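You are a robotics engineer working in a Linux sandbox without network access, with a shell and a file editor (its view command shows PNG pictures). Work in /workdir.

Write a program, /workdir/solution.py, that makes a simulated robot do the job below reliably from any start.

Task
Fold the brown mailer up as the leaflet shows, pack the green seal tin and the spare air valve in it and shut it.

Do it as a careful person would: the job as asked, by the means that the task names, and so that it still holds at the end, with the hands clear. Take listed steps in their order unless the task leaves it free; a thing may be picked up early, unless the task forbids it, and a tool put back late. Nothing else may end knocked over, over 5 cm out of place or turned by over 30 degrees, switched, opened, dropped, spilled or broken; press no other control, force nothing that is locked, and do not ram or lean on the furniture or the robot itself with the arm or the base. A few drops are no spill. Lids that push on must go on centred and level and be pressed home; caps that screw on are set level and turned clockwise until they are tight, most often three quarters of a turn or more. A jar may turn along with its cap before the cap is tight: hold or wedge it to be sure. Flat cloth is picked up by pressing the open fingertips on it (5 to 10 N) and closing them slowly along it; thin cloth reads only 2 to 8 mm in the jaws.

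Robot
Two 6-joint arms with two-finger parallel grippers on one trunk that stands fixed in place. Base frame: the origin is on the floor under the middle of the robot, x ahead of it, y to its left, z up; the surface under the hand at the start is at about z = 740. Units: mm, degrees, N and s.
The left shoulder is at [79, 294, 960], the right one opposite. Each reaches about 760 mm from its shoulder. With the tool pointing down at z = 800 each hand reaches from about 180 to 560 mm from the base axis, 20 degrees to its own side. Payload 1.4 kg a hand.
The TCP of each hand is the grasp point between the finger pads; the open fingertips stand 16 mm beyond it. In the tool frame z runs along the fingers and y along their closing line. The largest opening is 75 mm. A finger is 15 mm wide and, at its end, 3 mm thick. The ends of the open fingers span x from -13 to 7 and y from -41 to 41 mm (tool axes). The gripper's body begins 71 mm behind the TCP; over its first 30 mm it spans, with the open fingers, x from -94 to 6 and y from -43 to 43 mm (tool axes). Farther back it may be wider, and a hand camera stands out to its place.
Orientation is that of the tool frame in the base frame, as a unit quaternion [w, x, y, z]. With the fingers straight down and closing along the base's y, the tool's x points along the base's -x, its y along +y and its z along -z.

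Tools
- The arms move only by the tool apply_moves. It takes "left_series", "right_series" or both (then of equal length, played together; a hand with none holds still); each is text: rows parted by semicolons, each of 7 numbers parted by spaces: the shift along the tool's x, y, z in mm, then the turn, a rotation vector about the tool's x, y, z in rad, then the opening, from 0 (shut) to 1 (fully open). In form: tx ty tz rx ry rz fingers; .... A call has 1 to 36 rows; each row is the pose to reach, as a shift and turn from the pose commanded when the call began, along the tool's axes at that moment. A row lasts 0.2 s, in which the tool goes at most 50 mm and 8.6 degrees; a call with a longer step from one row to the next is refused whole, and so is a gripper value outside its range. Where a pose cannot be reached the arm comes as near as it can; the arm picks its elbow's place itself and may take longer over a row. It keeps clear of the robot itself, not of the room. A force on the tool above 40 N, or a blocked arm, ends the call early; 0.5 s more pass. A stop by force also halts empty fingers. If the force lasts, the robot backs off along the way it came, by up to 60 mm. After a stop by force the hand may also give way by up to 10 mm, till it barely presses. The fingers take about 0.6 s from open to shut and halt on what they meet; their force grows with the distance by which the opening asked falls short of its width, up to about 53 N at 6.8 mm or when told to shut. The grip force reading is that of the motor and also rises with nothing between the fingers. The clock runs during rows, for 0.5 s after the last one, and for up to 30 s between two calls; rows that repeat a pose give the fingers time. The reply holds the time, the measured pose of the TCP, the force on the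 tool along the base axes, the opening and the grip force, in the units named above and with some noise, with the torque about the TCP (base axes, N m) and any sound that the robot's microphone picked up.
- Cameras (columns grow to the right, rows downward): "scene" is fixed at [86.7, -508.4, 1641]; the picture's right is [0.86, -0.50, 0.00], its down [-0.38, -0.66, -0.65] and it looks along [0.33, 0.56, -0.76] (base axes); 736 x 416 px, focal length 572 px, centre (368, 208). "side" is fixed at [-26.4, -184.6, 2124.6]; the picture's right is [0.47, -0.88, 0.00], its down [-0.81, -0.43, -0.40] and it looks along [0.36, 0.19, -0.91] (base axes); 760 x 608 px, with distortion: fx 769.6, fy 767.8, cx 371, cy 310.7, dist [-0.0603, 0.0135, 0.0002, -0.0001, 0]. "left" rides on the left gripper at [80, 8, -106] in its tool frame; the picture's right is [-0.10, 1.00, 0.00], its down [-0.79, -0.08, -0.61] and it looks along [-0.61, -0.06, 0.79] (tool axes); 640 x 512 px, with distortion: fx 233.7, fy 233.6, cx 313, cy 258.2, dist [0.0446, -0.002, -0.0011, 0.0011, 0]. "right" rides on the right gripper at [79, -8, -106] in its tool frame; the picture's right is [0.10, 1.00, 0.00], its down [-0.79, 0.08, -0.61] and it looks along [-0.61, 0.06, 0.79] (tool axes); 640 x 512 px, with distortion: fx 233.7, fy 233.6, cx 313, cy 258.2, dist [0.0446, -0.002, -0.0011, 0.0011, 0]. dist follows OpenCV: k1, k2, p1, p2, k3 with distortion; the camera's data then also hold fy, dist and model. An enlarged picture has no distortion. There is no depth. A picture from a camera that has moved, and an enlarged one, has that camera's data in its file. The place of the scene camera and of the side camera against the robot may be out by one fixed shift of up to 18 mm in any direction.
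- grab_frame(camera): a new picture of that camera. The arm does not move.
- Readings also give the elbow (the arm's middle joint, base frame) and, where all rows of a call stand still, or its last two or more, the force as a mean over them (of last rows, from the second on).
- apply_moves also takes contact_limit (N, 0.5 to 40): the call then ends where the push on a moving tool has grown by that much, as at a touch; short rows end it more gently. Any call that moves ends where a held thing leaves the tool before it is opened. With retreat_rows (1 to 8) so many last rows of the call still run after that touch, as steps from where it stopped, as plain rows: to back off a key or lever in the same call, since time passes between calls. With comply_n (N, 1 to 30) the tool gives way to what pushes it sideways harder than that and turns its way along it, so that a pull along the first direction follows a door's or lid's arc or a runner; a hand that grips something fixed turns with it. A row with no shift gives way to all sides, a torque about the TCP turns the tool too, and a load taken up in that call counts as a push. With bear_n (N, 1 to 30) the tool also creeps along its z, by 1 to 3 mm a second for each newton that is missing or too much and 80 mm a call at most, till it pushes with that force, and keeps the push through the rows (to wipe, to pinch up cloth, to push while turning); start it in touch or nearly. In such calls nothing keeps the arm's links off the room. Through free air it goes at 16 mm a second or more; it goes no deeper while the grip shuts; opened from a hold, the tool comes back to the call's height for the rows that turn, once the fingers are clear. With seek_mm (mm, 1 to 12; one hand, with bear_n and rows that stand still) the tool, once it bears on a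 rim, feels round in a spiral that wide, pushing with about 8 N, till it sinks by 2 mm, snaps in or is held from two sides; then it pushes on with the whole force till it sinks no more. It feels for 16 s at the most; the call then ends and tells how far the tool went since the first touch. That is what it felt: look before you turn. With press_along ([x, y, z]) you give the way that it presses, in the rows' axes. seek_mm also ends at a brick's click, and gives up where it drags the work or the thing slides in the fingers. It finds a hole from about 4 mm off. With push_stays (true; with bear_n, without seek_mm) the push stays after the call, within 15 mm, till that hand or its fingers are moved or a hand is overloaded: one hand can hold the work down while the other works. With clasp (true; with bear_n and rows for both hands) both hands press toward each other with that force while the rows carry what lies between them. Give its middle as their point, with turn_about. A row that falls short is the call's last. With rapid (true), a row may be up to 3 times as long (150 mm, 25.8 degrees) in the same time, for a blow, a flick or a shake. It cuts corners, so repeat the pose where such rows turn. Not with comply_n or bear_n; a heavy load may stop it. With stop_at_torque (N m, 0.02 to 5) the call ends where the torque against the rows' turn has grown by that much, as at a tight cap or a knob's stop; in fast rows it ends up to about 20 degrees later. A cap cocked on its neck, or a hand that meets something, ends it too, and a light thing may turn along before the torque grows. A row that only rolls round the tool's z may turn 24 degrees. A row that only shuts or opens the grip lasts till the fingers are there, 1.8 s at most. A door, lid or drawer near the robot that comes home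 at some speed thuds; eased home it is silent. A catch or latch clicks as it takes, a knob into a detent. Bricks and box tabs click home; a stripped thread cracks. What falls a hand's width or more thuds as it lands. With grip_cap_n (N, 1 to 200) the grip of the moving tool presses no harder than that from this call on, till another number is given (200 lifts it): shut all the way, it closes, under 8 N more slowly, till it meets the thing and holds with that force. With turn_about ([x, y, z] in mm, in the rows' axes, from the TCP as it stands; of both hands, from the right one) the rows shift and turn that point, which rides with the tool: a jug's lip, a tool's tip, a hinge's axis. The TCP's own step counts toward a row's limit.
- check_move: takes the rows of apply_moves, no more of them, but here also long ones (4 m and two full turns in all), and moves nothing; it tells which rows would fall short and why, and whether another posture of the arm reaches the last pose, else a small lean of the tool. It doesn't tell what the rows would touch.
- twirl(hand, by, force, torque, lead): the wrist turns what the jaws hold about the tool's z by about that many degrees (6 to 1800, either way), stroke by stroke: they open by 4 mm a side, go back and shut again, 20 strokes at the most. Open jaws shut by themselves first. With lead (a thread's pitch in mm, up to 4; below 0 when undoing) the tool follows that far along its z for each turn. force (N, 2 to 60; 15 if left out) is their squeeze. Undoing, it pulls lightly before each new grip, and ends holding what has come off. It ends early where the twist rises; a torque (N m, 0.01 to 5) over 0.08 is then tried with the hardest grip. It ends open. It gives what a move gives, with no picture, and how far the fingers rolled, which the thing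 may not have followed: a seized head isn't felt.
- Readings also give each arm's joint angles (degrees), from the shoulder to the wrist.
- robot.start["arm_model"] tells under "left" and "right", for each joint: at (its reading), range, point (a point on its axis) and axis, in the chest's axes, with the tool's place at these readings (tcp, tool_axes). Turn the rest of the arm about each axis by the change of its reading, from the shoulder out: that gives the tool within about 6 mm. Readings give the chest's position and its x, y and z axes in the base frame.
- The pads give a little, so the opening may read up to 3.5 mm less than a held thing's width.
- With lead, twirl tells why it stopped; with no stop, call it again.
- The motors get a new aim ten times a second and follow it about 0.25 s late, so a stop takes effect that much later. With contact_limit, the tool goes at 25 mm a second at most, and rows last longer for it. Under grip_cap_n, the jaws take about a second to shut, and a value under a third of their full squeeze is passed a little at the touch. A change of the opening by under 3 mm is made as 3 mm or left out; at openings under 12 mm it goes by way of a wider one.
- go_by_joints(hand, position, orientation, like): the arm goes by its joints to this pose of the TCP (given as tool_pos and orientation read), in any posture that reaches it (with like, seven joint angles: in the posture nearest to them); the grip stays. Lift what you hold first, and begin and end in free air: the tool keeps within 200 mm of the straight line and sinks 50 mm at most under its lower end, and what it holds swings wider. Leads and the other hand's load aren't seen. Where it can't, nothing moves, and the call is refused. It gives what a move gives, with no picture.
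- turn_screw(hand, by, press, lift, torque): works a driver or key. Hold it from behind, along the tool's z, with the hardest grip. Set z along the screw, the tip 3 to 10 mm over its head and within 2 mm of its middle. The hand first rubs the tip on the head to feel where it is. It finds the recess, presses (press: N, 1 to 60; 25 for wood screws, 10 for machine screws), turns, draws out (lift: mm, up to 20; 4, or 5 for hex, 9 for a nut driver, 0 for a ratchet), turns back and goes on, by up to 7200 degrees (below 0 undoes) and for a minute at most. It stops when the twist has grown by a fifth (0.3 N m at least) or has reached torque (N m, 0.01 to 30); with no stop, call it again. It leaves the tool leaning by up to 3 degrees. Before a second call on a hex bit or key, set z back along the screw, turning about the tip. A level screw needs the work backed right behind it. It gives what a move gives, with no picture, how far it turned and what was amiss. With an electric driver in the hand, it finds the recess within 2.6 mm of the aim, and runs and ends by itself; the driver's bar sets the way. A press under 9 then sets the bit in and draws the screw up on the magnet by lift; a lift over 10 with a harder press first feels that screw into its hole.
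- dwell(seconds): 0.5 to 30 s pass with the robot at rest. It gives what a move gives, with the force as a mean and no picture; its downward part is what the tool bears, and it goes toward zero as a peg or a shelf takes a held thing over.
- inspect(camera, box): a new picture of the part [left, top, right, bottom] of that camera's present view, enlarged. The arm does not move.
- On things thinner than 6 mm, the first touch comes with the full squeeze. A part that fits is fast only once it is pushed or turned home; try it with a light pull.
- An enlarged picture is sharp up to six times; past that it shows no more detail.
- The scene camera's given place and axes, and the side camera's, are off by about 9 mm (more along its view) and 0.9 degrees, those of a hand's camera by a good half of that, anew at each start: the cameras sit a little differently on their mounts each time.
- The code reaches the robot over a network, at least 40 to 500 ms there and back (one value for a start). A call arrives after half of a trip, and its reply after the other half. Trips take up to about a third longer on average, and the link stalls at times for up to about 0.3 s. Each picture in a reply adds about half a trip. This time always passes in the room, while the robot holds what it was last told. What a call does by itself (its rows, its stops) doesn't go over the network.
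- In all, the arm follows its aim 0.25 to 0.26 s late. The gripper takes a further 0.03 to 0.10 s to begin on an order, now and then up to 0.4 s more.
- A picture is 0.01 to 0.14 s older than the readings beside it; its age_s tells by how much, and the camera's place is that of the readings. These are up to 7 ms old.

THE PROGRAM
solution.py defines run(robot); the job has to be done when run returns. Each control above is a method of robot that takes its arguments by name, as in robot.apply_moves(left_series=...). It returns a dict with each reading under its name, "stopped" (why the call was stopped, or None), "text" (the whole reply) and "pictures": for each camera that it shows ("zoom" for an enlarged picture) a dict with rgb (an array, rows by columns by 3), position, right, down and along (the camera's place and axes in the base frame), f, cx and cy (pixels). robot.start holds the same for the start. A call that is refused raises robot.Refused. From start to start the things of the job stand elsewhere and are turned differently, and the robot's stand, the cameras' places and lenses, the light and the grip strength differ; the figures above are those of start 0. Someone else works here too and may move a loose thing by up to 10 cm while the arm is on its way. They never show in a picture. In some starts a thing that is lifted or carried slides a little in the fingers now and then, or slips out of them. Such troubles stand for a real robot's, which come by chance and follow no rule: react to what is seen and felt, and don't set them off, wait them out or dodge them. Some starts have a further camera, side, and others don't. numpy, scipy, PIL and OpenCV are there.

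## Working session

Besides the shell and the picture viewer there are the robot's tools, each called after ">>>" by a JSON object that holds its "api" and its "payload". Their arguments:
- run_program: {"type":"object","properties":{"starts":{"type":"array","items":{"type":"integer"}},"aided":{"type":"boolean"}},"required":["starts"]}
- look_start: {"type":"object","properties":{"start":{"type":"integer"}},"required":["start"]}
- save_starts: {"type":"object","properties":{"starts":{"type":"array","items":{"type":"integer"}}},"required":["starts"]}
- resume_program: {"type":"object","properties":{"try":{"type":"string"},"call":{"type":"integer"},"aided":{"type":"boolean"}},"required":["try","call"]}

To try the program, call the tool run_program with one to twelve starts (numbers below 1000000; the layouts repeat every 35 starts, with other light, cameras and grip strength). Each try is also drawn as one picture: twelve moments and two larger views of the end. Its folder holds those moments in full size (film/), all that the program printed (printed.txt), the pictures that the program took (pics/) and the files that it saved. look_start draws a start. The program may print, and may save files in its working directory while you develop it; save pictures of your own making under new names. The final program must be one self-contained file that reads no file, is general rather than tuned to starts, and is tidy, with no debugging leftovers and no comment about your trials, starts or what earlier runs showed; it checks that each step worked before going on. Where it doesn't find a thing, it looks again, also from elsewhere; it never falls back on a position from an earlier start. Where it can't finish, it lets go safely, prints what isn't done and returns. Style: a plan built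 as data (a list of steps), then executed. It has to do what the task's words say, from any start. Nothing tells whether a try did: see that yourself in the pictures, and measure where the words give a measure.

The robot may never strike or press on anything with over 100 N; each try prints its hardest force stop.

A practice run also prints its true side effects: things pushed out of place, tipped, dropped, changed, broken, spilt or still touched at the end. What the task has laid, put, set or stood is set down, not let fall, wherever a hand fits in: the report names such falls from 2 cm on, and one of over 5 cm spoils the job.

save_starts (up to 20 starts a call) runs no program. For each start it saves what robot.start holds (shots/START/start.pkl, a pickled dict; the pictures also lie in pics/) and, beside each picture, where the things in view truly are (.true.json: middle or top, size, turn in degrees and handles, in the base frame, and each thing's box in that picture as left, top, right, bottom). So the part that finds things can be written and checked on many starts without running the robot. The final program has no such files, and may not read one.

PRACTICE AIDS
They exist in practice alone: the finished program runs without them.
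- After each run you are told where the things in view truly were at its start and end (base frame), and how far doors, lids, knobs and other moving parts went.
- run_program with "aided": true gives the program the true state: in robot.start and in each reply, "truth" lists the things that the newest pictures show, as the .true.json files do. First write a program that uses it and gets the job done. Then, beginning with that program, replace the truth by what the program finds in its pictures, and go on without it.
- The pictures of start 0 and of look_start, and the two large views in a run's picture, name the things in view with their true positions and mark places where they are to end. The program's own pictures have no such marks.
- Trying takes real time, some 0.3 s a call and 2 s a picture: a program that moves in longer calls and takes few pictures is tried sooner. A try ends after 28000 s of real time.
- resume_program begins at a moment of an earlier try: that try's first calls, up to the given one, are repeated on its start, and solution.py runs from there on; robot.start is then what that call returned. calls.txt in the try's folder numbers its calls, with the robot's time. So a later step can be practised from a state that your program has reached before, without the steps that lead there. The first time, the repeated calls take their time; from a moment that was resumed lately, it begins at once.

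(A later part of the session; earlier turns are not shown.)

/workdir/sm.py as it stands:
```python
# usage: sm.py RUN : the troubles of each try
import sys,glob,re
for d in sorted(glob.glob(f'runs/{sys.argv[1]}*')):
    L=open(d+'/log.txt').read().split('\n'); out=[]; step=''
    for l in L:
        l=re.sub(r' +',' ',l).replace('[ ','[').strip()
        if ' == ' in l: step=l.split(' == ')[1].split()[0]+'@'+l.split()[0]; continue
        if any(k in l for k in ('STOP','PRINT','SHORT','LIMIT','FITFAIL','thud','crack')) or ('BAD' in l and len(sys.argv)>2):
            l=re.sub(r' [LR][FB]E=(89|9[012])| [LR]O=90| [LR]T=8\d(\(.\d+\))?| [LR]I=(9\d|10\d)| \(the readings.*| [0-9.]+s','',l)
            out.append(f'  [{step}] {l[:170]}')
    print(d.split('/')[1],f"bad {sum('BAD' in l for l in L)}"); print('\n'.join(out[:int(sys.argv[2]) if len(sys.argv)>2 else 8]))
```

>>> {"api": "run_program", "payload": {"starts": [2,4,7,8,9,10,11,12,13,14], "aided": true}}

```text
start 2: the program ran to its end; ended at 936 s after 560 calls; force stops 0; side effects: none; picture: runs/116_start2/film.png
truly, at the start (base frame, mm): brown mailer middle [374.0, 7.0, 741.0], turned -99.0 degrees; green seal tin middle [331.0, 299.0, 748.0], turned -179.0 degrees; brown mailer inside top [378.0, 6.0, 743.0], turned -99.0 degrees; spare air valve middle [314.0, -303.0, 749.0], turned 92.0 degrees; brown mailer left front ear middle [313.0, 131.0, 741.0], turned to -0.0 degrees (shut 90.0, open 0.0); brown mailer left outer wall middle [394.0, 129.0, 741.0], turned to -0.0 degrees (shut 90.0, open 0.0); brown mailer left wall top middle [400.0, 162.0, 741.0], turned to -0.0 degrees (shut 90.0, open 0.0); brown mailer left inner wall middle [405.0, 195.0, 741.0], turned to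 -0.0 degrees (shut 90.0, open 0.0); brown mailer front wall middle [293.0, 20.0, 741.0], turned to 0.0 degrees (shut 90.0, open 0.0); brown mailer right front ear middle [276.0, -91.0, 741.0], turned to -0.0 degrees (shut 90.0, open 0.0); brown mailer left back ear middle [472.0, 104.0, 741.0], turned to 0.0 degrees (shut 90.0, open 0.0); brown mailer right outer wall middle [354.0, -116.0, 741.0], turned to -0.0 degrees (shut 90.0, open 0.0); brown mailer right wall top middle [348.0, -149.0, 741.0], turned to -0.0 degrees (shut 90.0, open 0.0); brown mailer right inner wall middle [343.0, -182.0, 741.0], turned to -0.0 degrees (shut 90.0, open 0.0); brown mailer back wall middle [455.0, -7.0, 741.0], turned to -0.0 degrees (shut 90.0, open 0.0); brown mailer right back ear middle [435.0, -118.0, 741.0], turned to 0.0 degrees (shut 90.0, open 0.0)
truly, at the end (base frame, mm): brown mailer middle [461.0, -26.0, 741.0], turned -112.0 degrees; green seal tin middle [464.0, 5.0, 751.0], turned -171.0 degrees; brown mailer inside top [464.0, -28.0, 743.0], turned -112.0 degrees; spare air valve middle [435.0, -49.0, 752.0], turned 156.0 degrees; brown mailer right wall top middle [426.0, -110.0, 802.0], turned to 91.9 degrees (shut 90.0, open 0.0); brown mailer right lid wing middle [430.0, -100.0, 788.0], turned to 94.9 degrees (shut 90.0, open 0.0); brown mailer right outer wall middle [425.0, -113.0, 772.0], turned to 89.5 degrees (shut 90.0, open 0.0); brown mailer right front ear middle [399.0, -98.0, 771.0], turned to 89.6 degrees (shut 90.0, open 0.0); brown mailer right inner wall middle [428.0, -106.0, 773.0], turned to 87.4 degrees (shut 90.0, open 0.0); brown mailer right back ear middle [454.0, -121.0, 771.0], turned to 89.4 degrees (shut 90.0, open 0.0);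 brown mailer left wall top middle [495.0, 57.0, 803.0], turned to 81.3 degrees (shut 90.0, open 0.0); brown mailer left front ear middle [468.0, 68.0, 771.0], turned to 89.5 degrees (shut 90.0, open 0.0); brown mailer left lid wing middle [491.0, 49.0, 788.0], turned to 90.9 degrees (shut 90.0, open 0.0); brown mailer tuck flap middle [417.0, -8.0, 790.0], turned to 95.7 degrees (shut 90.0, open 0.0); brown mailer lid middle [463.0, -27.0, 810.0], turned to 82.5 degrees (shut 90.0, open 0.0); brown mailer left outer wall middle [496.0, 60.0, 772.0], turned to 89.6 degrees (shut 90.0, open 0.0)
truly, parts that move: brown mailer left front ear turns from 90 (shut) to 0 (open) degrees: -0 at the start, -3.8 to 165.6 on the way, 89.5 at the end; brown mailer left outer wall turns from 90 (shut) to 0 (open) degrees: -0 at the start, -1 to 90.3 on the way, 89.6 at the end; brown mailer left wall top turns from 90 (shut) to 0 (open) degrees: -0 at the start, -0 to 99.1 on the way, 81.3 at the end; brown mailer left inner wall turns from 90 (shut) to 0 (open) degrees: -0 at the start, -0 to 111.3 on the way, 98 at the end; brown mailer front wall turns from 90 (shut) to 0 (open) degrees: 0 at the start, -2.7 to 137.5 on the way, 89.5 at the end; brown mailer right front ear turns from 90 (shut) to 0 (open) degrees: -0 at the start, -3.8 to 166.6 on the way, 89.6 at the end; brown mailer left back ear turns from 90 (shut) to 0 (open) degrees: 0 at the start, -0.1 to 155.4 on the way, 89.5 at the end; brown mailer right outer wall turns from 90 (shut) to 0 (open) degrees: -0 at the start, -1.2 to 90.5 on the way, 89.5 at the end
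tuck the flap in: the flap is not bent far enough to pass the front wall
tuck the flap in: the flap is not bent far enough to pass the front wall
press the lid home: the lid does not stay shut
press the lid home: the lid does not stay shut
press the lid home: the lid does not stay shut
NOT DONE 19 press the lid home

start 4: the program ran to its end; ended at 962 s after 485 calls; force stops 0; side effects: none; picture: runs/116_start4/film.png
truly, at the start (base frame, mm): brown mailer middle [363.0, 24.0, 741.0], turned -116.0 degrees; green seal tin middle [402.0, 334.0, 748.0], turned 90.0 degrees; brown mailer inside top [367.0, 22.0, 743.0], turned -116.0 degrees; spare air valve middle [393.0, -202.0, 749.0], turned 169.0 degrees; brown mailer right outer wall middle [309.0, -87.0, 741.0], turned to -0.0 degrees (shut 90.0, open 0.0); brown mailer right wall top middle [294.0, -118.0, 741.0], turned to -0.0 degrees (shut 90.0, open 0.0); brown mailer right back ear middle [386.0, -113.0, 741.0], turned to 0.0 degrees (shut 90.0, open 0.0); brown mailer right inner wall middle [279.0, -147.0, 741.0], turned to -0.0 degrees (shut 90.0, open 0.0); brown mailer right front ear middle [241.0, -42.0, 741.0], turned to -0.0 degrees (shut 90.0, open 0.0); brown mailer left front ear middle [340.0, 160.0, 741.0], turned to -0.0 degrees (shut 90.0, open 0.0); brown mailer front wall middle [290.0, 60.0, 741.0], turned to 0.0 degrees (shut 90.0, open 0.0); brown mailer back wall middle [437.0, -12.0, 741.0], turned to -0.0 degrees (shut 90.0, open 0.0); brown mailer right lid wing middle [463.0, -141.0, 741.0], turned to 0.0 degrees (shut 90.0, open 0.0); brown mailer left outer wall middle [418.0, 135.0, 741.0], turned to -0.0 degrees (shut 90.0, open 0.0);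 brown mailer left wall top middle [433.0, 166.0, 741.0], turned to -0.0 degrees (shut 90.0, open 0.0); brown mailer left inner wall middle [447.0, 195.0, 741.0], turned to -0.0 degrees (shut 90.0, open 0.0)
truly, at the end (base frame, mm): brown mailer middle [436.0, -15.0, 741.0], turned -113.0 degrees; green seal tin middle [442.0, 15.0, 751.0], turned 68.0 degrees; brown mailer inside top [439.0, -16.0, 743.0], turned -113.0 degrees; spare air valve middle [416.0, -38.0, 752.0], turned 156.0 degrees; brown mailer right wall top middle [401.0, -98.0, 803.0], turned to 84.8 degrees (shut 90.0, open 0.0); brown mailer right outer wall middle [400.0, -101.0, 772.0], turned to 89.6 degrees (shut 90.0, open 0.0); brown mailer right front ear middle [374.0, -86.0, 771.0], turned to 89.5 degrees (shut 90.0, open 0.0); brown mailer right inner wall middle [402.0, -94.0, 773.0], turned to 94.5 degrees (shut 90.0, open 0.0); brown mailer right lid wing middle [406.0, -89.0, 778.0], turned to 95.6 degrees (shut 90.0, open 0.0); brown mailer right back ear middle [427.0, -109.0, 770.0], turned to 89.5 degrees (shut 90.0, open 0.0); brown mailer left front ear middle [443.0, 80.0, 771.0], turned to 89.5 degrees (shut 90.0, open 0.0); brown mailer left wall top middle [470.0, 69.0, 803.0], turned to 81.1 degrees (shut 90.0, open 0.0); brown mailer left outer wall middle [472.0, 72.0, 772.0], turned to 89.6 degrees (shut 90.0, open 0.0); brown mailer left lid wing middle [468.0, 60.0, 778.0], turned to 92.5 degrees (shut 90.0, open 0.0); brown mailer left inner wall middle [469.0, 65.0, 774.0], turned to 98.2 degrees (shut 90.0, open 0.0); brown mailer front wall middle [388.0, 5.0, 772.0], turned to 89.2 degrees (shut 90.0, open 0.0)
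truly, parts that move: brown mailer right outer wall turns from 90 (shut) to 0 (open) degrees: -0 at the start, -1.1 to 90.4 on the way, 89.6 at the end; brown mailer right wall top turns from 90 (shut) to 0 (open) degrees: -0 at the start, -0.2 to 99 on the way, 84.8 at the end; brown mailer right back ear turns from 90 (shut) to 0 (open) degrees: 0 at the start, -0.1 to 156.3 on the way, 89.5 at the end; brown mailer right inner wall turns from 90 (shut) to 0 (open) degrees: -0 at the start, -0.2 to 110.6 on the way, 94.5 at the end; brown mailer right front ear turns from 90 (shut) to 0 (open) degrees: -0 at the start, -5.3 to 167.1 on the way, 89.5 at the end; brown mailer left front ear turns from 90 (shut) to 0 (open) degrees: -0 at the start, -5.3 to 164.8 on the way, 89.5 at the end; brown mailer front wall turns from 90 (shut) to 0 (open) degrees: 0 at the start, -1.5 to 138.5 on the way, 89.2 at the end; brown mailer back wall turns from 90 (shut) to 0 (open) degrees: -0 at the start, -0 to 135.6 on the way, 91.2 at the end
DONE 960s

start 7: the program ran to its end; ended at 491 s after 294 calls; force stops 0; side effects: none; picture: runs/116_start7/film.png
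truly, at the start (base frame, mm): brown mailer middle [457.0, -72.0, 741.0], turned -95.0 degrees; green seal tin middle [393.0, 269.0, 748.0], turned 175.0 degrees; brown mailer inside top [461.0, -72.0, 743.0], turned -95.0 degrees; spare air valve middle [323.0, -233.0, 749.0], turned 28.0 degrees; brown mailer right front ear middle [367.0, -176.0, 741.0], turned to -0.0 degrees (shut 90.0, open 0.0); brown mailer right outer wall middle [446.0, -195.0, 741.0], turned to -0.0 degrees (shut 90.0, open 0.0); brown mailer right wall top middle [443.0, -229.0, 741.0], turned to -0.0 degrees (shut 90.0, open 0.0); brown mailer right inner wall middle [440.0, -262.0, 741.0], turned to -0.0 degrees (shut 90.0, open 0.0); brown mailer front wall middle [376.0, -64.0, 741.0], turned to 0.0 degrees (shut 90.0, open 0.0); brown mailer right back ear middle [527.0, -191.0, 741.0], turned to 0.0 degrees (shut 90.0, open 0.0); brown mailer back wall middle [539.0, -79.0, 741.0], turned to -0.0 degrees (shut 90.0, open 0.0); brown mailer left front ear middle [387.0, 48.0, 741.0], turned to -0.0 degrees (shut 90.0, open 0.0); brown mailer right lid wing middle [610.0, -191.0, 741.0], turned to 0.0 degrees (shut 90.0, open 0.0); brown mailer left outer wall middle [469.0, 52.0, 741.0], turned to -0.0 degrees (shut 90.0, open 0.0); brown mailer lid middle [619.0, -87.0, 741.0], turned to -0.0 degrees (shut 90.0, open 0.0); brown mailer left back ear middle [548.0, 33.0, 741.0], turned to 0.0 degrees (shut 90.0, open 0.0)
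truly, at the end (base frame, mm): brown mailer middle [414.0, 8.0, 741.0], turned -88.0 degrees; green seal tin middle [387.0, 296.0, 748.0], turned 174.0 degrees; brown mailer inside top [418.0, 8.0, 743.0], turned -88.0 degrees; spare air valve middle [401.0, -441.0, 749.0], turned 3.0 degrees; brown mailer left front ear middle [378.0, 96.0, 773.0], turned to 92.3 degrees (shut 90.0, open 0.0); brown mailer left back ear middle [449.0, 98.0, 776.0], turned to 91.6 degrees (shut 90.0, open 0.0); brown mailer left outer wall middle [410.0, 132.0, 742.0], turned to 0.5 degrees (shut 90.0, open 0.0); brown mailer front wall middle [358.0, 6.0, 771.0], turned to 82.4 degrees (shut 90.0, open 0.0); brown mailer left wall top middle [409.0, 165.0, 742.0], turned to 0.0 degrees (shut 90.0, open 0.0); brown mailer left lid wing middle [493.0, 114.0, 848.0], turned to 1.0 degrees (shut 90.0, open 0.0); brown mailer left inner wall middle [408.0, 198.0, 742.0], turned to -0.0 degrees (shut 90.0, open 0.0); brown mailer back wall middle [474.0, 9.0, 771.0], turned to 74.0 degrees (shut 90.0, open 0.0); brown mailer lid middle [496.0, 10.0, 848.0], turned to -0.4 degrees (shut 90.0, open 0.0); brown mailer right front ear middle [383.0, -80.0, 773.0], turned to 98.3 degrees (shut 90.0, open 0.0); brown mailer tuck flap middle [518.0, 11.0, 922.0], turned to 0.1 degrees (shut 90.0, open 0.0); brown mailer right back ear middle [454.0, -81.0, 776.0], turned to 91.2 degrees (shut 90.0, open 0.0)
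truly, parts that move: brown mailer right front ear turns from 90 (shut) to 0 (open) degrees: -0 at the start, -6.4 to 167.8 on the way, 98.3 at the end; brown mailer right outer wall turns from 90 (shut) to 0 (open) degrees: -0 at the start, -1 to 0.7 on the way, 0.5 at the end; brown mailer right wall top turns from 90 (shut) to 0 (open) degrees: -0 at the start, -0.3 to -0 on the way, -0.2 at the end; brown mailer right inner wall turns from 90 (shut) to 0 (open) degrees: -0 at the start, -0.2 to -0 on the way, -0.2 at the end; brown mailer front wall turns from 90 (shut) to 0 (open) degrees: 0 at the start, -1.7 to 139.2 on the way, 82.4 at the end; brown mailer right back ear turns from 90 (shut) to 0 (open) degrees: 0 at the start, -0.2 to 156.1 on the way, 91.2 at the end; brown mailer back wall turns from 90 (shut) to 0 (open) degrees: -0 at the start, -0 to 136 on the way, 74 at the end; brown mailer left front ear turns from 90 (shut) to 0 (open) degrees: -0 at the start, -6.4 to 166.1 on the way, 92.3 at the end
hold both walls upright: the back wall is not upright
NOT DONE 8 hold both walls upright

start 8: the program ran to its end; ended at 187 s after 147 calls; force stops 0; side effects: none; picture: runs/116_start8/film.png
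truly, at the start (base frame, mm): brown mailer middle [367.0, -88.0, 741.0], turned -74.0 degrees; green seal tin middle [231.0, 227.0, 748.0], turned -59.0 degrees; brown mailer inside top [371.0, -87.0, 743.0], turned -74.0 degrees; spare air valve middle [278.0, -334.0, 749.0], turned -161.0 degrees; brown mailer left front ear middle [259.0, -1.0, 741.0], turned to -0.0 degrees (shut 90.0, open 0.0); brown mailer left wall top middle [324.0, 64.0, 741.0], turned to -0.0 degrees (shut 90.0, open 0.0); brown mailer left outer wall middle [333.0, 31.0, 741.0], turned to -0.0 degrees (shut 90.0, open 0.0); brown mailer left inner wall middle [315.0, 96.0, 741.0], turned to -0.0 degrees (shut 90.0, open 0.0); brown mailer left back ear middle [414.0, 42.0, 741.0], turned to 0.0 degrees (shut 90.0, open 0.0); brown mailer front wall middle [288.0, -110.0, 741.0], turned to 0.0 degrees (shut 90.0, open 0.0); brown mailer right front ear middle [320.0, -218.0, 741.0], turned to -0.0 degrees (shut 90.0, open 0.0); brown mailer right wall top middle [409.0, -240.0, 741.0], turned to -0.0 degrees (shut 90.0, open 0.0); brown mailer right outer wall middle [400.0, -207.0, 741.0], turned to -0.0 degrees (shut 90.0, open 0.0); brown mailer right inner wall middle [418.0, -272.0, 741.0], turned to -0.0 degrees (shut 90.0, open 0.0); brown mailer back wall middle [446.0, -66.0, 741.0], turned to -0.0 degrees (shut 90.0, open 0.0); brown mailer left lid wing middle [495.0, 56.0, 741.0], turned to 0.0 degrees (shut 90.0, open 0.0)
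truly, at the end (base frame, mm): brown mailer middle [367.0, -88.0, 741.0], turned -74.0 degrees; green seal tin middle [231.0, 227.0, 748.0], turned -59.0 degrees; brown mailer inside top [371.0, -87.0, 743.0], turned -74.0 degrees; spare air valve middle [411.0, -555.0, 749.0], turned -180.0 degrees; brown mailer left inner wall middle [315.0, 96.0, 741.0], turned to -0.0 degrees (shut 90.0, open 0.0); leaflet middle [563.0, 325.0, 873.0], turned -99.0 degrees; brown mailer left back ear middle [414.0, 42.0, 741.0], turned to 0.0 degrees (shut 90.0, open 0.0); brown mailer left wall top middle [324.0, 64.0, 741.0], turned to -0.0 degrees (shut 90.0, open 0.0); brown mailer left lid wing middle [495.0, 56.0, 741.0], turned to 0.0 degrees (shut 90.0, open 0.0); brown mailer left outer wall middle [333.0, 31.0, 741.0], turned to -0.0 degrees (shut 90.0, open 0.0); brown mailer left front ear middle [259.0, -1.0, 741.0], turned to -0.0 degrees (shut 90.0, open 0.0); brown mailer back wall middle [446.0, -66.0, 741.0], turned to -0.0 degrees (shut 90.0, open 0.0); brown mailer lid middle [523.0, -44.0, 741.0], turned to -0.0 degrees (shut 90.0, open 0.0); brown mailer right front ear middle [320.0, -218.0, 741.0], turned to -0.0 degrees (shut 90.0, open 0.0); brown mailer right inner wall middle [418.0, -272.0, 741.0], turned to -0.0 degrees (shut 90.0, open 0.0); brown mailer tuck flap middle [597.0, -24.0, 741.0], turned to -0.0 degrees (shut 90.0, open 0.0)
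truly, parts that move: brown mailer left front ear turns from 90 (shut) to 0 (open) degrees: -0 at the start, -0 to -0 on the way, -0 at the end; brown mailer left wall top turns from 90 (shut) to 0 (open) degrees: -0 at the start, -0 to -0 on the way, -0 at the end; brown mailer left outer wall turns from 90 (shut) to 0 (open) degrees: -0 at the start, -0 to -0 on the way, -0 at the end; brown mailer left inner wall turns from 90 (shut) to 0 (open) degrees: -0 at the start, -0 to -0 on the way, -0 at the end; brown mailer left back ear turns from 90 (shut) to 0 (open) degrees: 0 at the start, 0 to 0 on the way, 0 at the end; brown mailer front wall turns from 90 (shut) to 0 (open) degrees: 0 at the start, 0 to 0 on the way, 0 at the end; brown mailer right front ear turns from 90 (shut) to 0 (open) degrees: -0 at the start, -0 to -0 on the way, -0 at the end; brown mailer right wall top turns from 90 (shut) to 0 (open) degrees: -0 at the start, -0 to -0 on the way, -0 at the end
make room: the tin: the tin is not in view
make room: the tin: the tin is not in view
make room: the tin: the tin is not in view
make room: the tin: the tin is not in view
make room: the tin: the tin is not in view
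NOT DONE 2 make room: the tin

start 9: the program ran to its end; ended at 1174 s after 622 calls; force stops 0; side effects: none; picture: runs/116_start9/film.png
truly, at the start (base frame, mm): brown mailer middle [471.0, 15.0, 741.0], turned -128.0 degrees; green seal tin middle [407.0, 452.0, 748.0], turned 66.0 degrees; brown mailer inside top [474.0, 13.0, 743.0], turned -128.0 degrees; spare air valve middle [476.0, -233.0, 749.0], turned -9.0 degrees; brown mailer right front ear middle [338.0, -24.0, 741.0], turned to -0.0 degrees (shut 90.0, open 0.0); brown mailer right inner wall middle [354.0, -136.0, 741.0], turned to -0.0 degrees (shut 90.0, open 0.0); brown mailer right wall top middle [374.0, -110.0, 741.0], turned to -0.0 degrees (shut 90.0, open 0.0); brown mailer right outer wall middle [395.0, -83.0, 741.0], turned to -0.0 degrees (shut 90.0, open 0.0); brown mailer front wall middle [406.0, 65.0, 741.0], turned to 0.0 degrees (shut 90.0, open 0.0); brown mailer right back ear middle [466.0, -123.0, 741.0], turned to 0.0 degrees (shut 90.0, open 0.0); brown mailer left front ear middle [476.0, 153.0, 741.0], turned to -0.0 degrees (shut 90.0, open 0.0); brown mailer back wall middle [536.0, -35.0, 741.0], turned to -0.0 degrees (shut 90.0, open 0.0); brown mailer right lid wing middle [535.0, -167.0, 741.0], turned to 0.0 degrees (shut 90.0, open 0.0); brown mailer left outer wall middle [547.0, 113.0, 741.0], turned to -0.0 degrees (shut 90.0, open 0.0); brown mailer left wall top middle [567.0, 140.0, 741.0], turned to -0.0 degrees (shut 90.0, open 0.0); brown mailer left inner wall middle [588.0, 166.0, 741.0], turned to -0.0 degrees (shut 90.0, open 0.0)
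truly, at the end (base frame, mm): brown mailer middle [420.0, -18.0, 741.0], turned -113.0 degrees; green seal tin middle [426.0, 3.0, 751.0], turned 43.0 degrees; brown mailer inside top [423.0, -19.0, 743.0], turned -113.0 degrees; spare air valve middle [401.0, -48.0, 752.0], turned -22.0 degrees; brown mailer right wall top middle [385.0, -101.0, 803.0], turned to 86.7 degrees (shut 90.0, open 0.0); brown mailer right outer wall middle [383.0, -104.0, 772.0], turned to 89.6 degrees (shut 90.0, open 0.0); brown mailer right front ear middle [358.0, -89.0, 771.0], turned to 89.4 degrees (shut 90.0, open 0.0); brown mailer right inner wall middle [386.0, -97.0, 773.0], turned to 92.6 degrees (shut 90.0, open 0.0); brown mailer right lid wing middle [390.0, -92.0, 778.0], turned to 95.0 degrees (shut 90.0, open 0.0); brown mailer right back ear middle [411.0, -112.0, 770.0], turned to 89.5 degrees (shut 90.0, open 0.0); brown mailer left front ear middle [428.0, 77.0, 771.0], turned to 89.5 degrees (shut 90.0, open 0.0); brown mailer left wall top middle [455.0, 65.0, 803.0], turned to 81.3 degrees (shut 90.0, open 0.0); brown mailer left outer wall middle [456.0, 68.0, 772.0], turned to 89.6 degrees (shut 90.0, open 0.0); brown mailer left lid wing middle [452.0, 56.0, 778.0], turned to 93.1 degrees (shut 90.0, open 0.0); brown mailer left inner wall middle [453.0, 62.0, 774.0], turned to 98.0 degrees (shut 90.0, open 0.0); brown mailer front wall middle [372.0, 2.0, 772.0], turned to 89.2 degrees (shut 90.0, open 0.0)
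truly, parts that move: brown mailer right front ear turns from 90 (shut) to 0 (open) degrees: -0 at the start, -3.6 to 167.1 on the way, 89.4 at the end; brown mailer right inner wall turns from 90 (shut) to 0 (open) degrees: -0 at the start, -0 to 110.4 on the way, 92.6 at the end; brown mailer right wall top turns from 90 (shut) to 0 (open) degrees: -0 at the start, -0 to 97.7 on the way, 86.7 at the end; brown mailer right outer wall turns from 90 (shut) to 0 (open) degrees: -0 at the start, -1.9 to 90.4 on the way, 89.6 at the end; brown mailer front wall turns from 90 (shut) to 0 (open) degrees: 0 at the start, -7.1 to 137.4 on the way, 89.2 at the end; brown mailer right back ear turns from 90 (shut) to 0 (open) degrees: 0 at the start, -0.1 to 153.5 on the way, 89.5 at the end; brown mailer left front ear turns from 90 (shut) to 0 (open) degrees: -0 at the start, -3.6 to 165.4 on the way, 89.5 at the end; brown mailer back wall turns from 90 (shut) to 0 (open) degrees: -0 at the start, -0 to 136.8 on the way, 91.2 at the end
turn the blank: the blank does not follow the fingers
raise the back wall: the mailer does not look as it should
fold the left wing: the wing springs back too far
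DONE 1173s

start 10: the program ran to its end; ended at 896 s after 464 calls; force stops 0; side effects: none; picture: runs/116_start10/film.png
truly, at the start (base frame, mm): brown mailer middle [517.0, 24.0, 741.0], turned 73.0 degrees; green seal tin middle [496.0, 315.0, 748.0], turned -101.0 degrees; brown mailer inside top [514.0, 25.0, 743.0], turned 73.0 degrees; spare air valve middle [716.0, -259.0, 749.0], turned -33.0 degrees; brown mailer right lid wing middle [393.0, 172.0, 741.0], turned to 0.0 degrees (shut 90.0, open 0.0); brown mailer right back ear middle [474.0, 156.0, 741.0], turned to 0.0 degrees (shut 90.0, open 0.0); brown mailer lid middle [362.0, 72.0, 741.0], turned to -0.0 degrees (shut 90.0, open 0.0); brown mailer tuck flap middle [289.0, 95.0, 741.0], turned to -0.0 degrees (shut 90.0, open 0.0); brown mailer back wall middle [439.0, 49.0, 741.0], turned to -0.0 degrees (shut 90.0, open 0.0); brown mailer right outer wall middle [554.0, 143.0, 741.0], turned to -0.0 degrees (shut 90.0, open 0.0); brown mailer right wall top middle [564.0, 175.0, 741.0], turned to -0.0 degrees (shut 90.0, open 0.0); brown mailer right inner wall middle [574.0, 207.0, 741.0], turned to -0.0 degrees (shut 90.0, open 0.0); brown mailer left lid wing middle [331.0, -27.0, 741.0], turned to 0.0 degrees (shut 90.0, open 0.0); brown mailer left back ear middle [407.0, -59.0, 741.0], turned to 0.0 degrees (shut 90.0, open 0.0); brown mailer right front ear middle [628.0, 108.0, 741.0], turned to -0.0 degrees (shut 90.0, open 0.0); brown mailer front wall middle [595.0, 0.0, 741.0], turned to 0.0 degrees (shut 90.0, open 0.0)
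truly, at the end (base frame, mm): brown mailer middle [425.0, -24.0, 741.0], turned -89.0 degrees; green seal tin middle [411.0, 172.0, 748.0], turned -95.0 degrees; brown mailer inside top [429.0, -24.0, 743.0], turned -89.0 degrees; spare air valve middle [421.0, -55.0, 752.0], turned 0.0 degrees; brown mailer left lid wing middle [472.0, 81.0, 852.0], turned to 1.5 degrees (shut 90.0, open 0.0); brown mailer tuck flap middle [473.0, -23.0, 929.0], turned to 0.3 degrees (shut 90.0, open 0.0); brown mailer right lid wing middle [476.0, -128.0, 853.0], turned to 0.0 degrees (shut 90.0, open 0.0); brown mailer right wall top middle [426.0, -114.0, 803.0], turned to 86.4 degrees (shut 90.0, open 0.0); brown mailer left wall top middle [423.0, 66.0, 803.0], turned to 80.7 degrees (shut 90.0, open 0.0); brown mailer left back ear middle [452.0, 66.0, 770.0], turned to 89.5 degrees (shut 90.0, open 0.0); brown mailer right front ear middle [397.0, -115.0, 771.0], turned to 89.5 degrees (shut 90.0, open 0.0); brown mailer lid middle [475.0, -23.0, 852.0], turned to 1.1 degrees (shut 90.0, open 0.0); brown mailer right outer wall middle [426.0, -118.0, 772.0], turned to 89.6 degrees (shut 90.0, open 0.0); brown mailer left outer wall middle [423.0, 69.0, 772.0], turned to 89.6 degrees (shut 90.0, open 0.0); brown mailer left inner wall middle [423.0, 62.0, 774.0], turned to 98.5 degrees (shut 90.0, open 0.0); brown mailer left front ear middle [394.0, 65.0, 771.0], turned to 89.6 degrees (shut 90.0, open 0.0)
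truly, parts that move: brown mailer right lid wing turns from 90 (shut) to 0 (open) degrees: 0 at the start, 0 to 0.1 on the way, 0 at the end; brown mailer right back ear turns from 90 (shut) to 0 (open) degrees: 0 at the start, -1.3 to 155.2 on the way, 89.4 at the end; brown mailer lid turns from 90 (shut) to 0 (open) degrees: -0 at the start, -0.5 to 1.1 on the way, 1.1 at the end; brown mailer tuck flap turns from 90 (shut) to 0 (open) degrees: -0 at the start, -0 to 0.3 on the way, 0.3 at the end; brown mailer back wall turns from 90 (shut) to 0 (open) degrees: -0 at the start, -0 to 136.5 on the way, 90.3 at the end; brown mailer right outer wall turns from 90 (shut) to 0 (open) degrees: -0 at the start, -0.9 to 90.4 on the way, 89.6 at the end; brown mailer right wall top turns from 90 (shut) to 0 (open) degrees: -0 at the start, -0.1 to 98.8 on the way, 86.4 at the end; brown mailer right inner wall turns from 90 (shut) to 0 (open) degrees: -0 at the start, -0.1 to 110.7 on the way, 93 at the end
pack the tin: the tin is not in the jaws
pack the tin: the tin is not in view
pack the tin: the tin is not in view
pack the tin: the tin is not in view
pack the tin: the tin is not in view
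NOT DONE 14 pack the tin

start 11: the program ran to its end; ended at 734 s after 394 calls; force stops 1, the hardest at 43 N; side effects: none; picture: runs/116_start11/film.png
truly, at the start (base frame, mm): brown mailer middle [380.0, 34.0, 741.0], turned -6.0 degrees; green seal tin middle [268.0, 343.0, 748.0], turned -163.0 degrees; brown mailer inside top [381.0, 38.0, 743.0], turned -6.0 degrees; spare air valve middle [412.0, -256.0, 749.0], turned 95.0 degrees; brown mailer lid middle [397.0, 196.0, 741.0], turned to -0.0 degrees (shut 90.0, open 0.0); brown mailer tuck flap middle [405.0, 272.0, 741.0], turned to -0.0 degrees (shut 90.0, open 0.0); brown mailer left lid wing middle [294.0, 207.0, 741.0], turned to 0.0 degrees (shut 90.0, open 0.0); brown mailer back wall middle [389.0, 116.0, 741.0], turned to -0.0 degrees (shut 90.0, open 0.0); brown mailer left front ear middle [260.0, -34.0, 741.0], turned to -0.0 degrees (shut 90.0, open 0.0); brown mailer left back ear middle [277.0, 126.0, 741.0], turned to 0.0 degrees (shut 90.0, open 0.0); brown mailer right lid wing middle [501.0, 185.0, 741.0], turned to 0.0 degrees (shut 90.0, open 0.0); brown mailer front wall middle [372.0, -47.0, 741.0], turned to 0.0 degrees (shut 90.0, open 0.0); brown mailer left outer wall middle [257.0, 47.0, 741.0], turned to -0.0 degrees (shut 90.0, open 0.0); brown mailer right back ear middle [501.0, 102.0, 741.0], turned to 0.0 degrees (shut 90.0, open 0.0); brown mailer left wall top middle [223.0, 51.0, 741.0], turned to -0.0 degrees (shut 90.0, open 0.0); brown mailer left inner wall middle [190.0, 54.0, 741.0], turned to -0.0 degrees (shut 90.0, open 0.0)
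truly, at the end (base frame, mm): brown mailer middle [428.0, 5.0, 741.0], turned -85.0 degrees; green seal tin middle [268.0, 343.0, 748.0], turned -163.0 degrees; brown mailer inside top [432.0, 5.0, 743.0], turned -85.0 degrees; spare air valve middle [382.0, -415.0, 749.0], turned 178.0 degrees; brown mailer left front ear middle [387.0, 91.0, 773.0], turned to 90.7 degrees (shut 90.0, open 0.0); brown mailer right inner wall middle [439.0, -123.0, 824.0], turned to 7.5 degrees (shut 90.0, open 0.0); brown mailer left back ear middle [457.0, 97.0, 775.0], turned to 90.7 degrees (shut 90.0, open 0.0); brown mailer right front ear middle [402.0, -85.0, 773.0], turned to 98.2 degrees (shut 90.0, open 0.0); brown mailer front wall middle [372.0, 0.0, 771.0], turned to 81.8 degrees (shut 90.0, open 0.0); brown mailer right wall top middle [440.0, -128.0, 791.0], turned to 41.7 degrees (shut 90.0, open 0.0); brown mailer left outer wall middle [417.0, 128.0, 742.0], turned to 0.1 degrees (shut 90.0, open 0.0); brown mailer left lid wing middle [498.0, 116.0, 849.0], turned to 1.2 degrees (shut 90.0, open 0.0); brown mailer left wall top middle [414.0, 162.0, 742.0], turned to -0.1 degrees (shut 90.0, open 0.0); brown mailer right outer wall middle [438.0, -108.0, 765.0], turned to 49.3 degrees (shut 90.0, open 0.0); brown mailer right back ear middle [473.0, -81.0, 775.0], turned to 92.1 degrees (shut 90.0, open 0.0); brown mailer left inner wall middle [411.0, 195.0, 742.0], turned to -0.0 degrees (shut 90.0, open 0.0)
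truly, parts that move: brown mailer lid turns from 90 (shut) to 0 (open) degrees: -0 at the start, -0.4 to 0.7 on the way, -0.3 at the end; brown mailer tuck flap turns from 90 (shut) to 0 (open) degrees: -0 at the start, -0 to 0.1 on the way, 0.1 at the end; brown mailer left lid wing turns from 90 (shut) to 0 (open) degrees: 0 at the start, 0 to 1.3 on the way, 1.2 at the end; brown mailer back wall turns from 90 (shut) to 0 (open) degrees: -0 at the start, -0 to 135.6 on the way, 75 at the end; brown mailer left front ear turns from 90 (shut) to 0 (open) degrees: -0 at the start, -4.7 to 166.4 on the way, 90.7 at the end; brown mailer left back ear turns from 90 (shut) to 0 (open) degrees: 0 at the start, -0.2 to 156.2 on the way, 90.7 at the end; brown mailer right lid wing turns from 90 (shut) to 0 (open) degrees: 0 at the start, 0 to 0.2 on the way, 0.2 at the end; brown mailer front wall turns from 90 (shut) to 0 (open) degrees: 0 at the start, -3.4 to 138.1 on the way, 81.8 at the end
make room: the valve: the valve is not in the jaws
turn the blank: the blank does not follow the fingers
raise the back wall: the mailer does not look as it should
roll the right side in: stopped in row 3 (right hand): the force on the tool passed its limit at 43 N (the readings are from after the stop); the commanded pose is now the measured one
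NOT DONE 9 roll the right side in

start 12: the program ran to its end; ended at 896 s after 440 calls; force stops 0; side effects: none; picture: runs/116_start12/film.png
truly, at the start (base frame, mm): brown mailer middle [520.0, 1.0, 741.0], turned 47.0 degrees; green seal tin middle [412.0, 335.0, 748.0], turned -68.0 degrees; brown mailer inside top [517.0, 4.0, 743.0], turned 47.0 degrees; spare air valve middle [388.0, -264.0, 749.0], turned -17.0 degrees; brown mailer left inner wall middle [389.0, -138.0, 741.0], turned to -0.0 degrees (shut 90.0, open 0.0); brown mailer left wall top middle [412.0, -114.0, 741.0], turned to -0.0 degrees (shut 90.0, open 0.0); brown mailer left back ear middle [384.0, -26.0, 741.0], turned to 0.0 degrees (shut 90.0, open 0.0); brown mailer left outer wall middle [435.0, -89.0, 741.0], turned to -0.0 degrees (shut 90.0, open 0.0); brown mailer left lid wing middle [330.0, 36.0, 741.0], turned to 0.0 degrees (shut 90.0, open 0.0); brown mailer left front ear middle [502.0, -136.0, 741.0], turned to -0.0 degrees (shut 90.0, open 0.0); brown mailer back wall middle [460.0, 57.0, 741.0], turned to -0.0 degrees (shut 90.0, open 0.0); brown mailer lid middle [401.0, 112.0, 741.0], turned to -0.0 degrees (shut 90.0, open 0.0); brown mailer front wall middle [579.0, -55.0, 741.0], turned to 0.0 degrees (shut 90.0, open 0.0); brown mailer tuck flap middle [345.0, 165.0, 741.0], turned to -0.0 degrees (shut 90.0, open 0.0); brown mailer right back ear middle [538.0, 138.0, 741.0], turned to 0.0 degrees (shut 90.0, open 0.0); leaflet middle [642.0, 448.0, 873.0], turned -87.0 degrees
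truly, at the end (base frame, mm): brown mailer middle [437.0, -81.0, 742.0], turned -123.0 degrees; green seal tin middle [412.0, 335.0, 748.0], turned -68.0 degrees; brown mailer inside top [440.0, -83.0, 743.0], turned -123.0 degrees; spare air valve middle [390.0, -416.0, 749.0], turned 2.0 degrees; brown mailer right inner wall middle [333.0, -241.0, 742.0], turned to 0.0 degrees (shut 90.0, open 0.0); brown mailer right wall top middle [351.0, -213.0, 742.0], turned to 0.0 degrees (shut 90.0, open 0.0); brown mailer right outer wall middle [369.0, -185.0, 742.0], turned to 0.0 degrees (shut 90.0, open 0.0); brown mailer right front ear middle [308.0, -131.0, 742.0], turned to 0.0 degrees (shut 90.0, open 0.0); brown mailer left front ear middle [431.0, 57.0, 742.0], turned to 0.0 degrees (shut 90.0, open 0.0); brown mailer right back ear middle [443.0, -219.0, 742.0], turned to 0.0 degrees (shut 90.0, open 0.0); brown mailer front wall middle [369.0, -37.0, 742.0], turned to 0.0 degrees (shut 90.0, open 0.0); brown mailer right lid wing middle [516.0, -257.0, 742.0], turned to 0.3 degrees (shut 90.0, open 0.0); brown mailer left outer wall middle [505.0, 23.0, 742.0], turned to 0.0 degrees (shut 90.0, open 0.0); brown mailer left wall top middle [523.0, 51.0, 742.0], turned to 0.1 degrees (shut 90.0, open 0.0); brown mailer left inner wall middle [541.0, 79.0, 742.0], turned to -0.0 degrees (shut 90.0, open 0.0); brown mailer back wall middle [506.0, -126.0, 742.0], turned to -0.0 degrees (shut 90.0, open 0.0)
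truly, parts that move: brown mailer left inner wall turns from 90 (shut) to 0 (open) degrees: -0 at the start, -0 to -0 on the way, -0 at the end; brown mailer left wall top turns from 90 (shut) to 0 (open) degrees: -0 at the start, -0 to 0.1 on the way, 0.1 at the end; brown mailer left back ear turns from 90 (shut) to 0 (open) degrees: 0 at the start, 0 to 0.8 on the way, 0 at the end; brown mailer left outer wall turns from 90 (shut) to 0 (open) degrees: -0 at the start, -0 to 0.2 on the way, 0 at the end; brown mailer left lid wing turns from 90 (shut) to 0 (open) degrees: 0 at the start, 0 to 0.1 on the way, 0.1 at the end; brown mailer left front ear turns from 90 (shut) to 0 (open) degrees: -0 at the start, -0 to -0 on the way, 0 at the end; brown mailer back wall turns from 90 (shut) to 0 (open) degrees: -0 at the start, -0 to -0 on the way, -0 at the end; brown mailer lid turns from 90 (shut) to 0 (open) degrees: -0 at the start, -0 to -0 on the way, 0 at the end
turn the blank: the blank does not follow the fingers
turn the blank: the blank does not follow the fingers
turn the blank: the blank does not follow the fingers
NOT DONE 3 turn the blank

start 13: the program ran to its end; ended at 1038 s after 585 calls; force stops 0; side effects: none; picture: runs/116_start13/film.png
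truly, at the start (base frame, mm): brown mailer middle [457.0, -48.0, 741.0], turned -74.0 degrees; green seal tin middle [434.0, 250.0, 748.0], turned 112.0 degrees; brown mailer inside top [461.0, -47.0, 743.0], turned -74.0 degrees; spare air valve middle [337.0, -290.0, 749.0], turned -144.0 degrees; brown mailer left front ear middle [349.0, 38.0, 741.0], turned to -0.0 degrees (shut 90.0, open 0.0); brown mailer right front ear middle [409.0, -178.0, 741.0], turned to -0.0 degrees (shut 90.0, open 0.0); brown mailer left inner wall middle [405.0, 135.0, 741.0], turned to -0.0 degrees (shut 90.0, open 0.0); brown mailer left wall top middle [414.0, 104.0, 741.0], turned to -0.0 degrees (shut 90.0, open 0.0); brown mailer left outer wall middle [423.0, 71.0, 741.0], turned to -0.0 degrees (shut 90.0, open 0.0); brown mailer front wall middle [378.0, -70.0, 741.0], turned to 0.0 degrees (shut 90.0, open 0.0); brown mailer right outer wall middle [490.0, -168.0, 741.0], turned to -0.0 degrees (shut 90.0, open 0.0); brown mailer right wall top middle [499.0, -200.0, 741.0], turned to -0.0 degrees (shut 90.0, open 0.0); brown mailer right inner wall middle [508.0, -232.0, 741.0], turned to -0.0 degrees (shut 90.0, open 0.0); brown mailer left back ear middle [504.0, 82.0, 741.0], turned to 0.0 degrees (shut 90.0, open 0.0); brown mailer right back ear middle [565.0, -135.0, 741.0], turned to 0.0 degrees (shut 90.0, open 0.0); brown mailer back wall middle [536.0, -26.0, 741.0], turned to -0.0 degrees (shut 90.0, open 0.0)
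truly, at the end (base frame, mm): brown mailer middle [439.0, -18.0, 741.0], turned -113.0 degrees; green seal tin middle [437.0, 10.0, 751.0], turned 83.0 degrees; brown mailer inside top [443.0, -19.0, 743.0], turned -113.0 degrees; spare air valve middle [412.0, -43.0, 752.0], turned 157.0 degrees; brown mailer right wall top middle [404.0, -101.0, 803.0], turned to 85.9 degrees (shut 90.0, open 0.0); brown mailer right lid wing middle [407.0, -92.0, 788.0], turned to 92.8 degrees (shut 90.0, open 0.0); brown mailer right outer wall middle [402.0, -104.0, 772.0], turned to 89.6 degrees (shut 90.0, open 0.0); brown mailer right front ear middle [377.0, -89.0, 771.0], turned to 89.6 degrees (shut 90.0, open 0.0); brown mailer right inner wall middle [405.0, -97.0, 773.0], turned to 93.4 degrees (shut 90.0, open 0.0); brown mailer right back ear middle [431.0, -112.0, 771.0], turned to 89.4 degrees (shut 90.0, open 0.0); brown mailer left wall top middle [474.0, 65.0, 803.0], turned to 81.1 degrees (shut 90.0, open 0.0); brown mailer left front ear middle [447.0, 77.0, 771.0], turned to 89.5 degrees (shut 90.0, open 0.0); brown mailer tuck flap middle [395.0, 1.0, 790.0], turned to 96.0 degrees (shut 90.0, open 0.0); brown mailer left lid wing middle [470.0, 56.0, 788.0], turned to 94.9 degrees (shut 90.0, open 0.0); brown mailer left outer wall middle [475.0, 68.0, 772.0], turned to 89.6 degrees (shut 90.0, open 0.0); brown mailer left inner wall middle [473.0, 62.0, 774.0], turned to 98.1 degrees (shut 90.0, open 0.0)
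truly, parts that move: brown mailer left front ear turns from 90 (shut) to 0 (open) degrees: -0 at the start, -5 to 166.3 on the way, 89.5 at the end; brown mailer right front ear turns from 90 (shut) to 0 (open) degrees: -0 at the start, -5 to 167.4 on the way, 89.6 at the end; brown mailer left inner wall turns from 90 (shut) to 0 (open) degrees: -0 at the start, -0 to 110.3 on the way, 98.1 at the end; brown mailer left wall top turns from 90 (shut) to 0 (open) degrees: -0 at the start, -0 to 98.4 on the way, 81.1 at the end; brown mailer left outer wall turns from 90 (shut) to 0 (open) degrees: -0 at the start, -0.9 to 90.4 on the way, 89.6 at the end; brown mailer front wall turns from 90 (shut) to 0 (open) degrees: 0 at the start, -5.1 to 138.3 on the way, 89.7 at the end; brown mailer right outer wall turns from 90 (shut) to 0 (open) degrees: -0 at the start, -1.1 to 90.4 on the way, 89.6 at the end; brown mailer right wall top turns from 90 (shut) to 0 (open) degrees: -0 at the start, -0 to 97.4 on the way, 85.9 at the end
fold the left wing: the wing springs back too far
press the lid home: the lid does not stay shut
press the lid home: the lid does not stay shut
press the lid home: the lid does not stay shut
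NOT DONE 19 press the lid home

start 14: the program ran to its end; ended at 498 s after 282 calls; force stops 1, the hardest at 42 N; side effects: none; picture: runs/116_start14/film.png
truly, at the start (base frame, mm): brown mailer middle [387.0, -119.0, 741.0], turned -116.0 degrees; green seal tin middle [337.0, 240.0, 748.0], turned -3.0 degrees; brown mailer inside top [391.0, -121.0, 743.0], turned -116.0 degrees; spare air valve middle [399.0, -327.0, 749.0], turned -96.0 degrees; brown mailer right wall top middle [317.0, -260.0, 741.0], turned to -0.0 degrees (shut 90.0, open 0.0); brown mailer right inner wall middle [303.0, -290.0, 741.0], turned to -0.0 degrees (shut 90.0, open 0.0); brown mailer right outer wall middle [332.0, -230.0, 741.0], turned to -0.0 degrees (shut 90.0, open 0.0); brown mailer right front ear middle [265.0, -184.0, 741.0], turned to -0.0 degrees (shut 90.0, open 0.0); brown mailer right back ear middle [409.0, -255.0, 741.0], turned to 0.0 degrees (shut 90.0, open 0.0); brown mailer left front ear middle [364.0, 18.0, 741.0], turned to -0.0 degrees (shut 90.0, open 0.0); brown mailer front wall middle [314.0, -83.0, 741.0], turned to 0.0 degrees (shut 90.0, open 0.0); brown mailer right lid wing middle [487.0, -284.0, 741.0], turned to 0.0 degrees (shut 90.0, open 0.0); brown mailer back wall middle [461.0, -155.0, 741.0], turned to -0.0 degrees (shut 90.0, open 0.0); brown mailer left outer wall middle [442.0, -8.0, 741.0], turned to -0.0 degrees (shut 90.0, open 0.0); brown mailer left wall top middle [457.0, 23.0, 741.0], turned to -0.0 degrees (shut 90.0, open 0.0); brown mailer lid middle [533.0, -191.0, 741.0], turned to -0.0 degrees (shut 90.0, open 0.0)
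truly, at the end (base frame, mm): brown mailer middle [445.0, 11.0, 741.0], turned -81.0 degrees; green seal tin middle [370.0, 300.0, 748.0], turned -5.0 degrees; brown mailer inside top [448.0, 12.0, 743.0], turned -81.0 degrees; spare air valve middle [429.0, -526.0, 749.0], turned 5.0 degrees; brown mailer left front ear middle [402.0, 95.0, 770.0], turned to 90.8 degrees (shut 90.0, open 0.0); brown mailer right wall top middle [459.0, -78.0, 803.0], turned to 75.8 degrees (shut 90.0, open 0.0); brown mailer right front ear middle [431.0, -82.0, 770.0], turned to 89.9 degrees (shut 90.0, open 0.0); brown mailer right inner wall middle [458.0, -74.0, 774.0], turned to 103.3 degrees (shut 90.0, open 0.0); brown mailer left back ear middle [463.0, 105.0, 774.0], turned to 90.0 degrees (shut 90.0, open 0.0); brown mailer right outer wall middle [459.0, -81.0, 772.0], turned to 89.7 degrees (shut 90.0, open 0.0); brown mailer left lid wing middle [495.0, 125.0, 851.0], turned to 0.1 degrees (shut 90.0, open 0.0); brown mailer front wall middle [394.0, 3.0, 772.0], turned to 91.2 degrees (shut 90.0, open 0.0); brown mailer left outer wall middle [425.0, 133.0, 742.0], turned to 0.2 degrees (shut 90.0, open 0.0); brown mailer left wall top middle [419.0, 167.0, 742.0], turned to 0.2 degrees (shut 90.0, open 0.0); brown mailer right back ear middle [492.0, -72.0, 774.0], turned to 89.9 degrees (shut 90.0, open 0.0); brown mailer right lid wing middle [528.0, -81.0, 851.0], turned to 0.1 degrees (shut 90.0, open 0.0)
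truly, parts that move: brown mailer right wall top turns from 90 (shut) to 0 (open) degrees: -0 at the start, -0 to 98.1 on the way, 75.8 at the end; brown mailer right inner wall turns from 90 (shut) to 0 (open) degrees: -0 at the start, -0 to 111.2 on the way, 103.3 at the end; brown mailer right outer wall turns from 90 (shut) to 0 (open) degrees: -0 at the start, -0.8 to 90.4 on the way, 89.7 at the end; brown mailer right front ear turns from 90 (shut) to 0 (open) degrees: -0 at the start, -4.7 to 166.9 on the way, 89.9 at the end; brown mailer right back ear turns from 90 (shut) to 0 (open) degrees: 0 at the start, -0.1 to 158 on the way, 89.9 at the end; brown mailer left front ear turns from 90 (shut) to 0 (open) degrees: -0 at the start, -4.7 to 167.9 on the way, 90.8 at the end; brown mailer front wall turns from 90 (shut) to 0 (open) degrees: 0 at the start, -1.2 to 138.2 on the way, 91.2 at the end; brown mailer right lid wing turns from 90 (shut) to 0 (open) degrees: 0 at the start, 0 to 0.1 on the way, 0.1 at the end
lock the right side: stopped in row 3 (right hand): the force on the tool passed its limit at 42 N (the readings are from after the stop); the commanded pose is now the measured one
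NOT DONE 10 lock the right side
```

```bash
cd /workdir; python3 sm.py 116
```

```text
116_start10 bad 0
  [14@345] 365 745 STOP pack:1332 stopped in row 11 (left hand): the held thing left the tool; the commanded pose is now the measured one
  [14@345] 366 747 PRINT pack the tin: the tin is not in the jaws
  [14@345] 389 782 PRINT pack the tin: the tin is not in view
  [14@345] 412 816 PRINT pack the tin: the tin is not in view
  [14@345] 435 851 PRINT pack the tin: the tin is not in view
  [14@345] 458 885 PRINT pack the tin: the tin is not in view
  [14@345] 464 896 PRINT NOT DONE 14 pack the tin
116_start11 bad 1
  [1@45] 59 101 STOP pick:1269 stopped in row 3 (right hand): the held thing left the tool; the commanded pose is now the measured one
  [1@45] 60 104 PRINT make room: the valve: the valve is not in the jaws
  [3@92] 212 390 PRINT turn the blank: the blank does not follow the fingers
  [4@231] 251 452 PRINT raise the back wall: the mailer does not look as it should
  [9@372] 388 724 STOP roll_side:1570 stopped in row 3 (right hand): the force on the tool passed its limit at 43 N
  [9@372] 388 724 PRINT roll the right side in: stopped in row 3 (right hand): the force on the tool passed its limit at 43 N
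  [9@372] 394 734 PRINT NOT DONE 9 roll the right side in
116_start12 bad 0
  [3@72] 188 377 PRINT turn the blank: the blank does not follow the fingers
  [3@72] 311 631 PRINT turn the blank: the blank does not follow the fingers
  [3@72] 434 884 PRINT turn the blank: the blank does not follow the fingers
  [3@72] 440 896 PRINT NOT DONE 3 turn the blank
116_start13 bad 8
  [9@277] 291 554 STOP roll_side:1570 stopped in row 2 (right hand): the held thing left the tool; the commanded pose is now the measured one
  [16@426] 450 823 PRINT fold the left wing: the wing springs back too far
  [19@538] 547 975 PRINT press the lid home: the lid does not stay shut
  [19@538] 563 1001 PRINT press the lid home: the lid does not stay shut
  [19@538] 579 1028 PRINT press the lid home: the lid does not stay shut
  [19@538] 585 1038 PRINT NOT DONE 19 press the lid home
116_start14 bad 9
  [10@268] 276 489 STOP click_side:1584 stopped in row 3 (right hand): the force on the tool passed its limit at 42 N
  [10@268] 276 489 PRINT lock the right side: stopped in row 3 (right hand): the force on the tool passed its limit at 42 N
  [10@268] 282 498 PRINT NOT DONE 10 lock the right side
116_start2 bad 7
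  [18@461] 470 804 PRINT tuck the flap in: the flap is not bent far enough to pass the front wall
  [18@461] 489 828 PRINT tuck the flap in: the flap is not bent far enough to pass the front wall
  [18@461] 507 855 STOP tuck_flap:1686 stopped in row 3 (right hand): the held thing left the tool; the commanded pose is now the measured one
  [19@512] 521 876 PRINT press the lid home: the lid does not stay shut
  [19@512] 537 901 PRINT press the lid home: the lid does not stay shut
  [19@512] 554 927 PRINT press the lid home: the lid does not stay shut
  [19@512] 560 936 PRINT NOT DONE 19 press the lid home
116_start4 bad 2
  [19@476] 485 960 PRINT DONE
116_start7 bad 0
  [8@259] 288 482 PRINT hold both walls upright: the back wall is not upright
  [8@259] 294 491 PRINT NOT DONE 8 hold both walls upright
116_start8 bad 0
  [2@66] 78 113 PRINT make room: the tin: the tin is not in view
  [2@66] 96 133 PRINT make room: the tin: the tin is not in view
  [2@66] 114 152 PRINT make room: the tin: the tin is not in view
  [2@66] 129 167 PRINT make room: the tin: the tin is not in view
  [2@66] 144 183 PRINT make room: the tin: the tin is not in view
  [2@66] 147 187 PRINT NOT DONE 2 make room: the tin
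116_start9 bad 2
  [3@73] 189 368 PRINT turn the blank: the blank does not follow the fingers
  [4@208] 228 436 PRINT raise the back wall: the mailer does not look as it should
  [16@496] 521 1006 PRINT fold the left wing: the wing springs back too far
  [19@613] 622 1173 PRINT DONE
```

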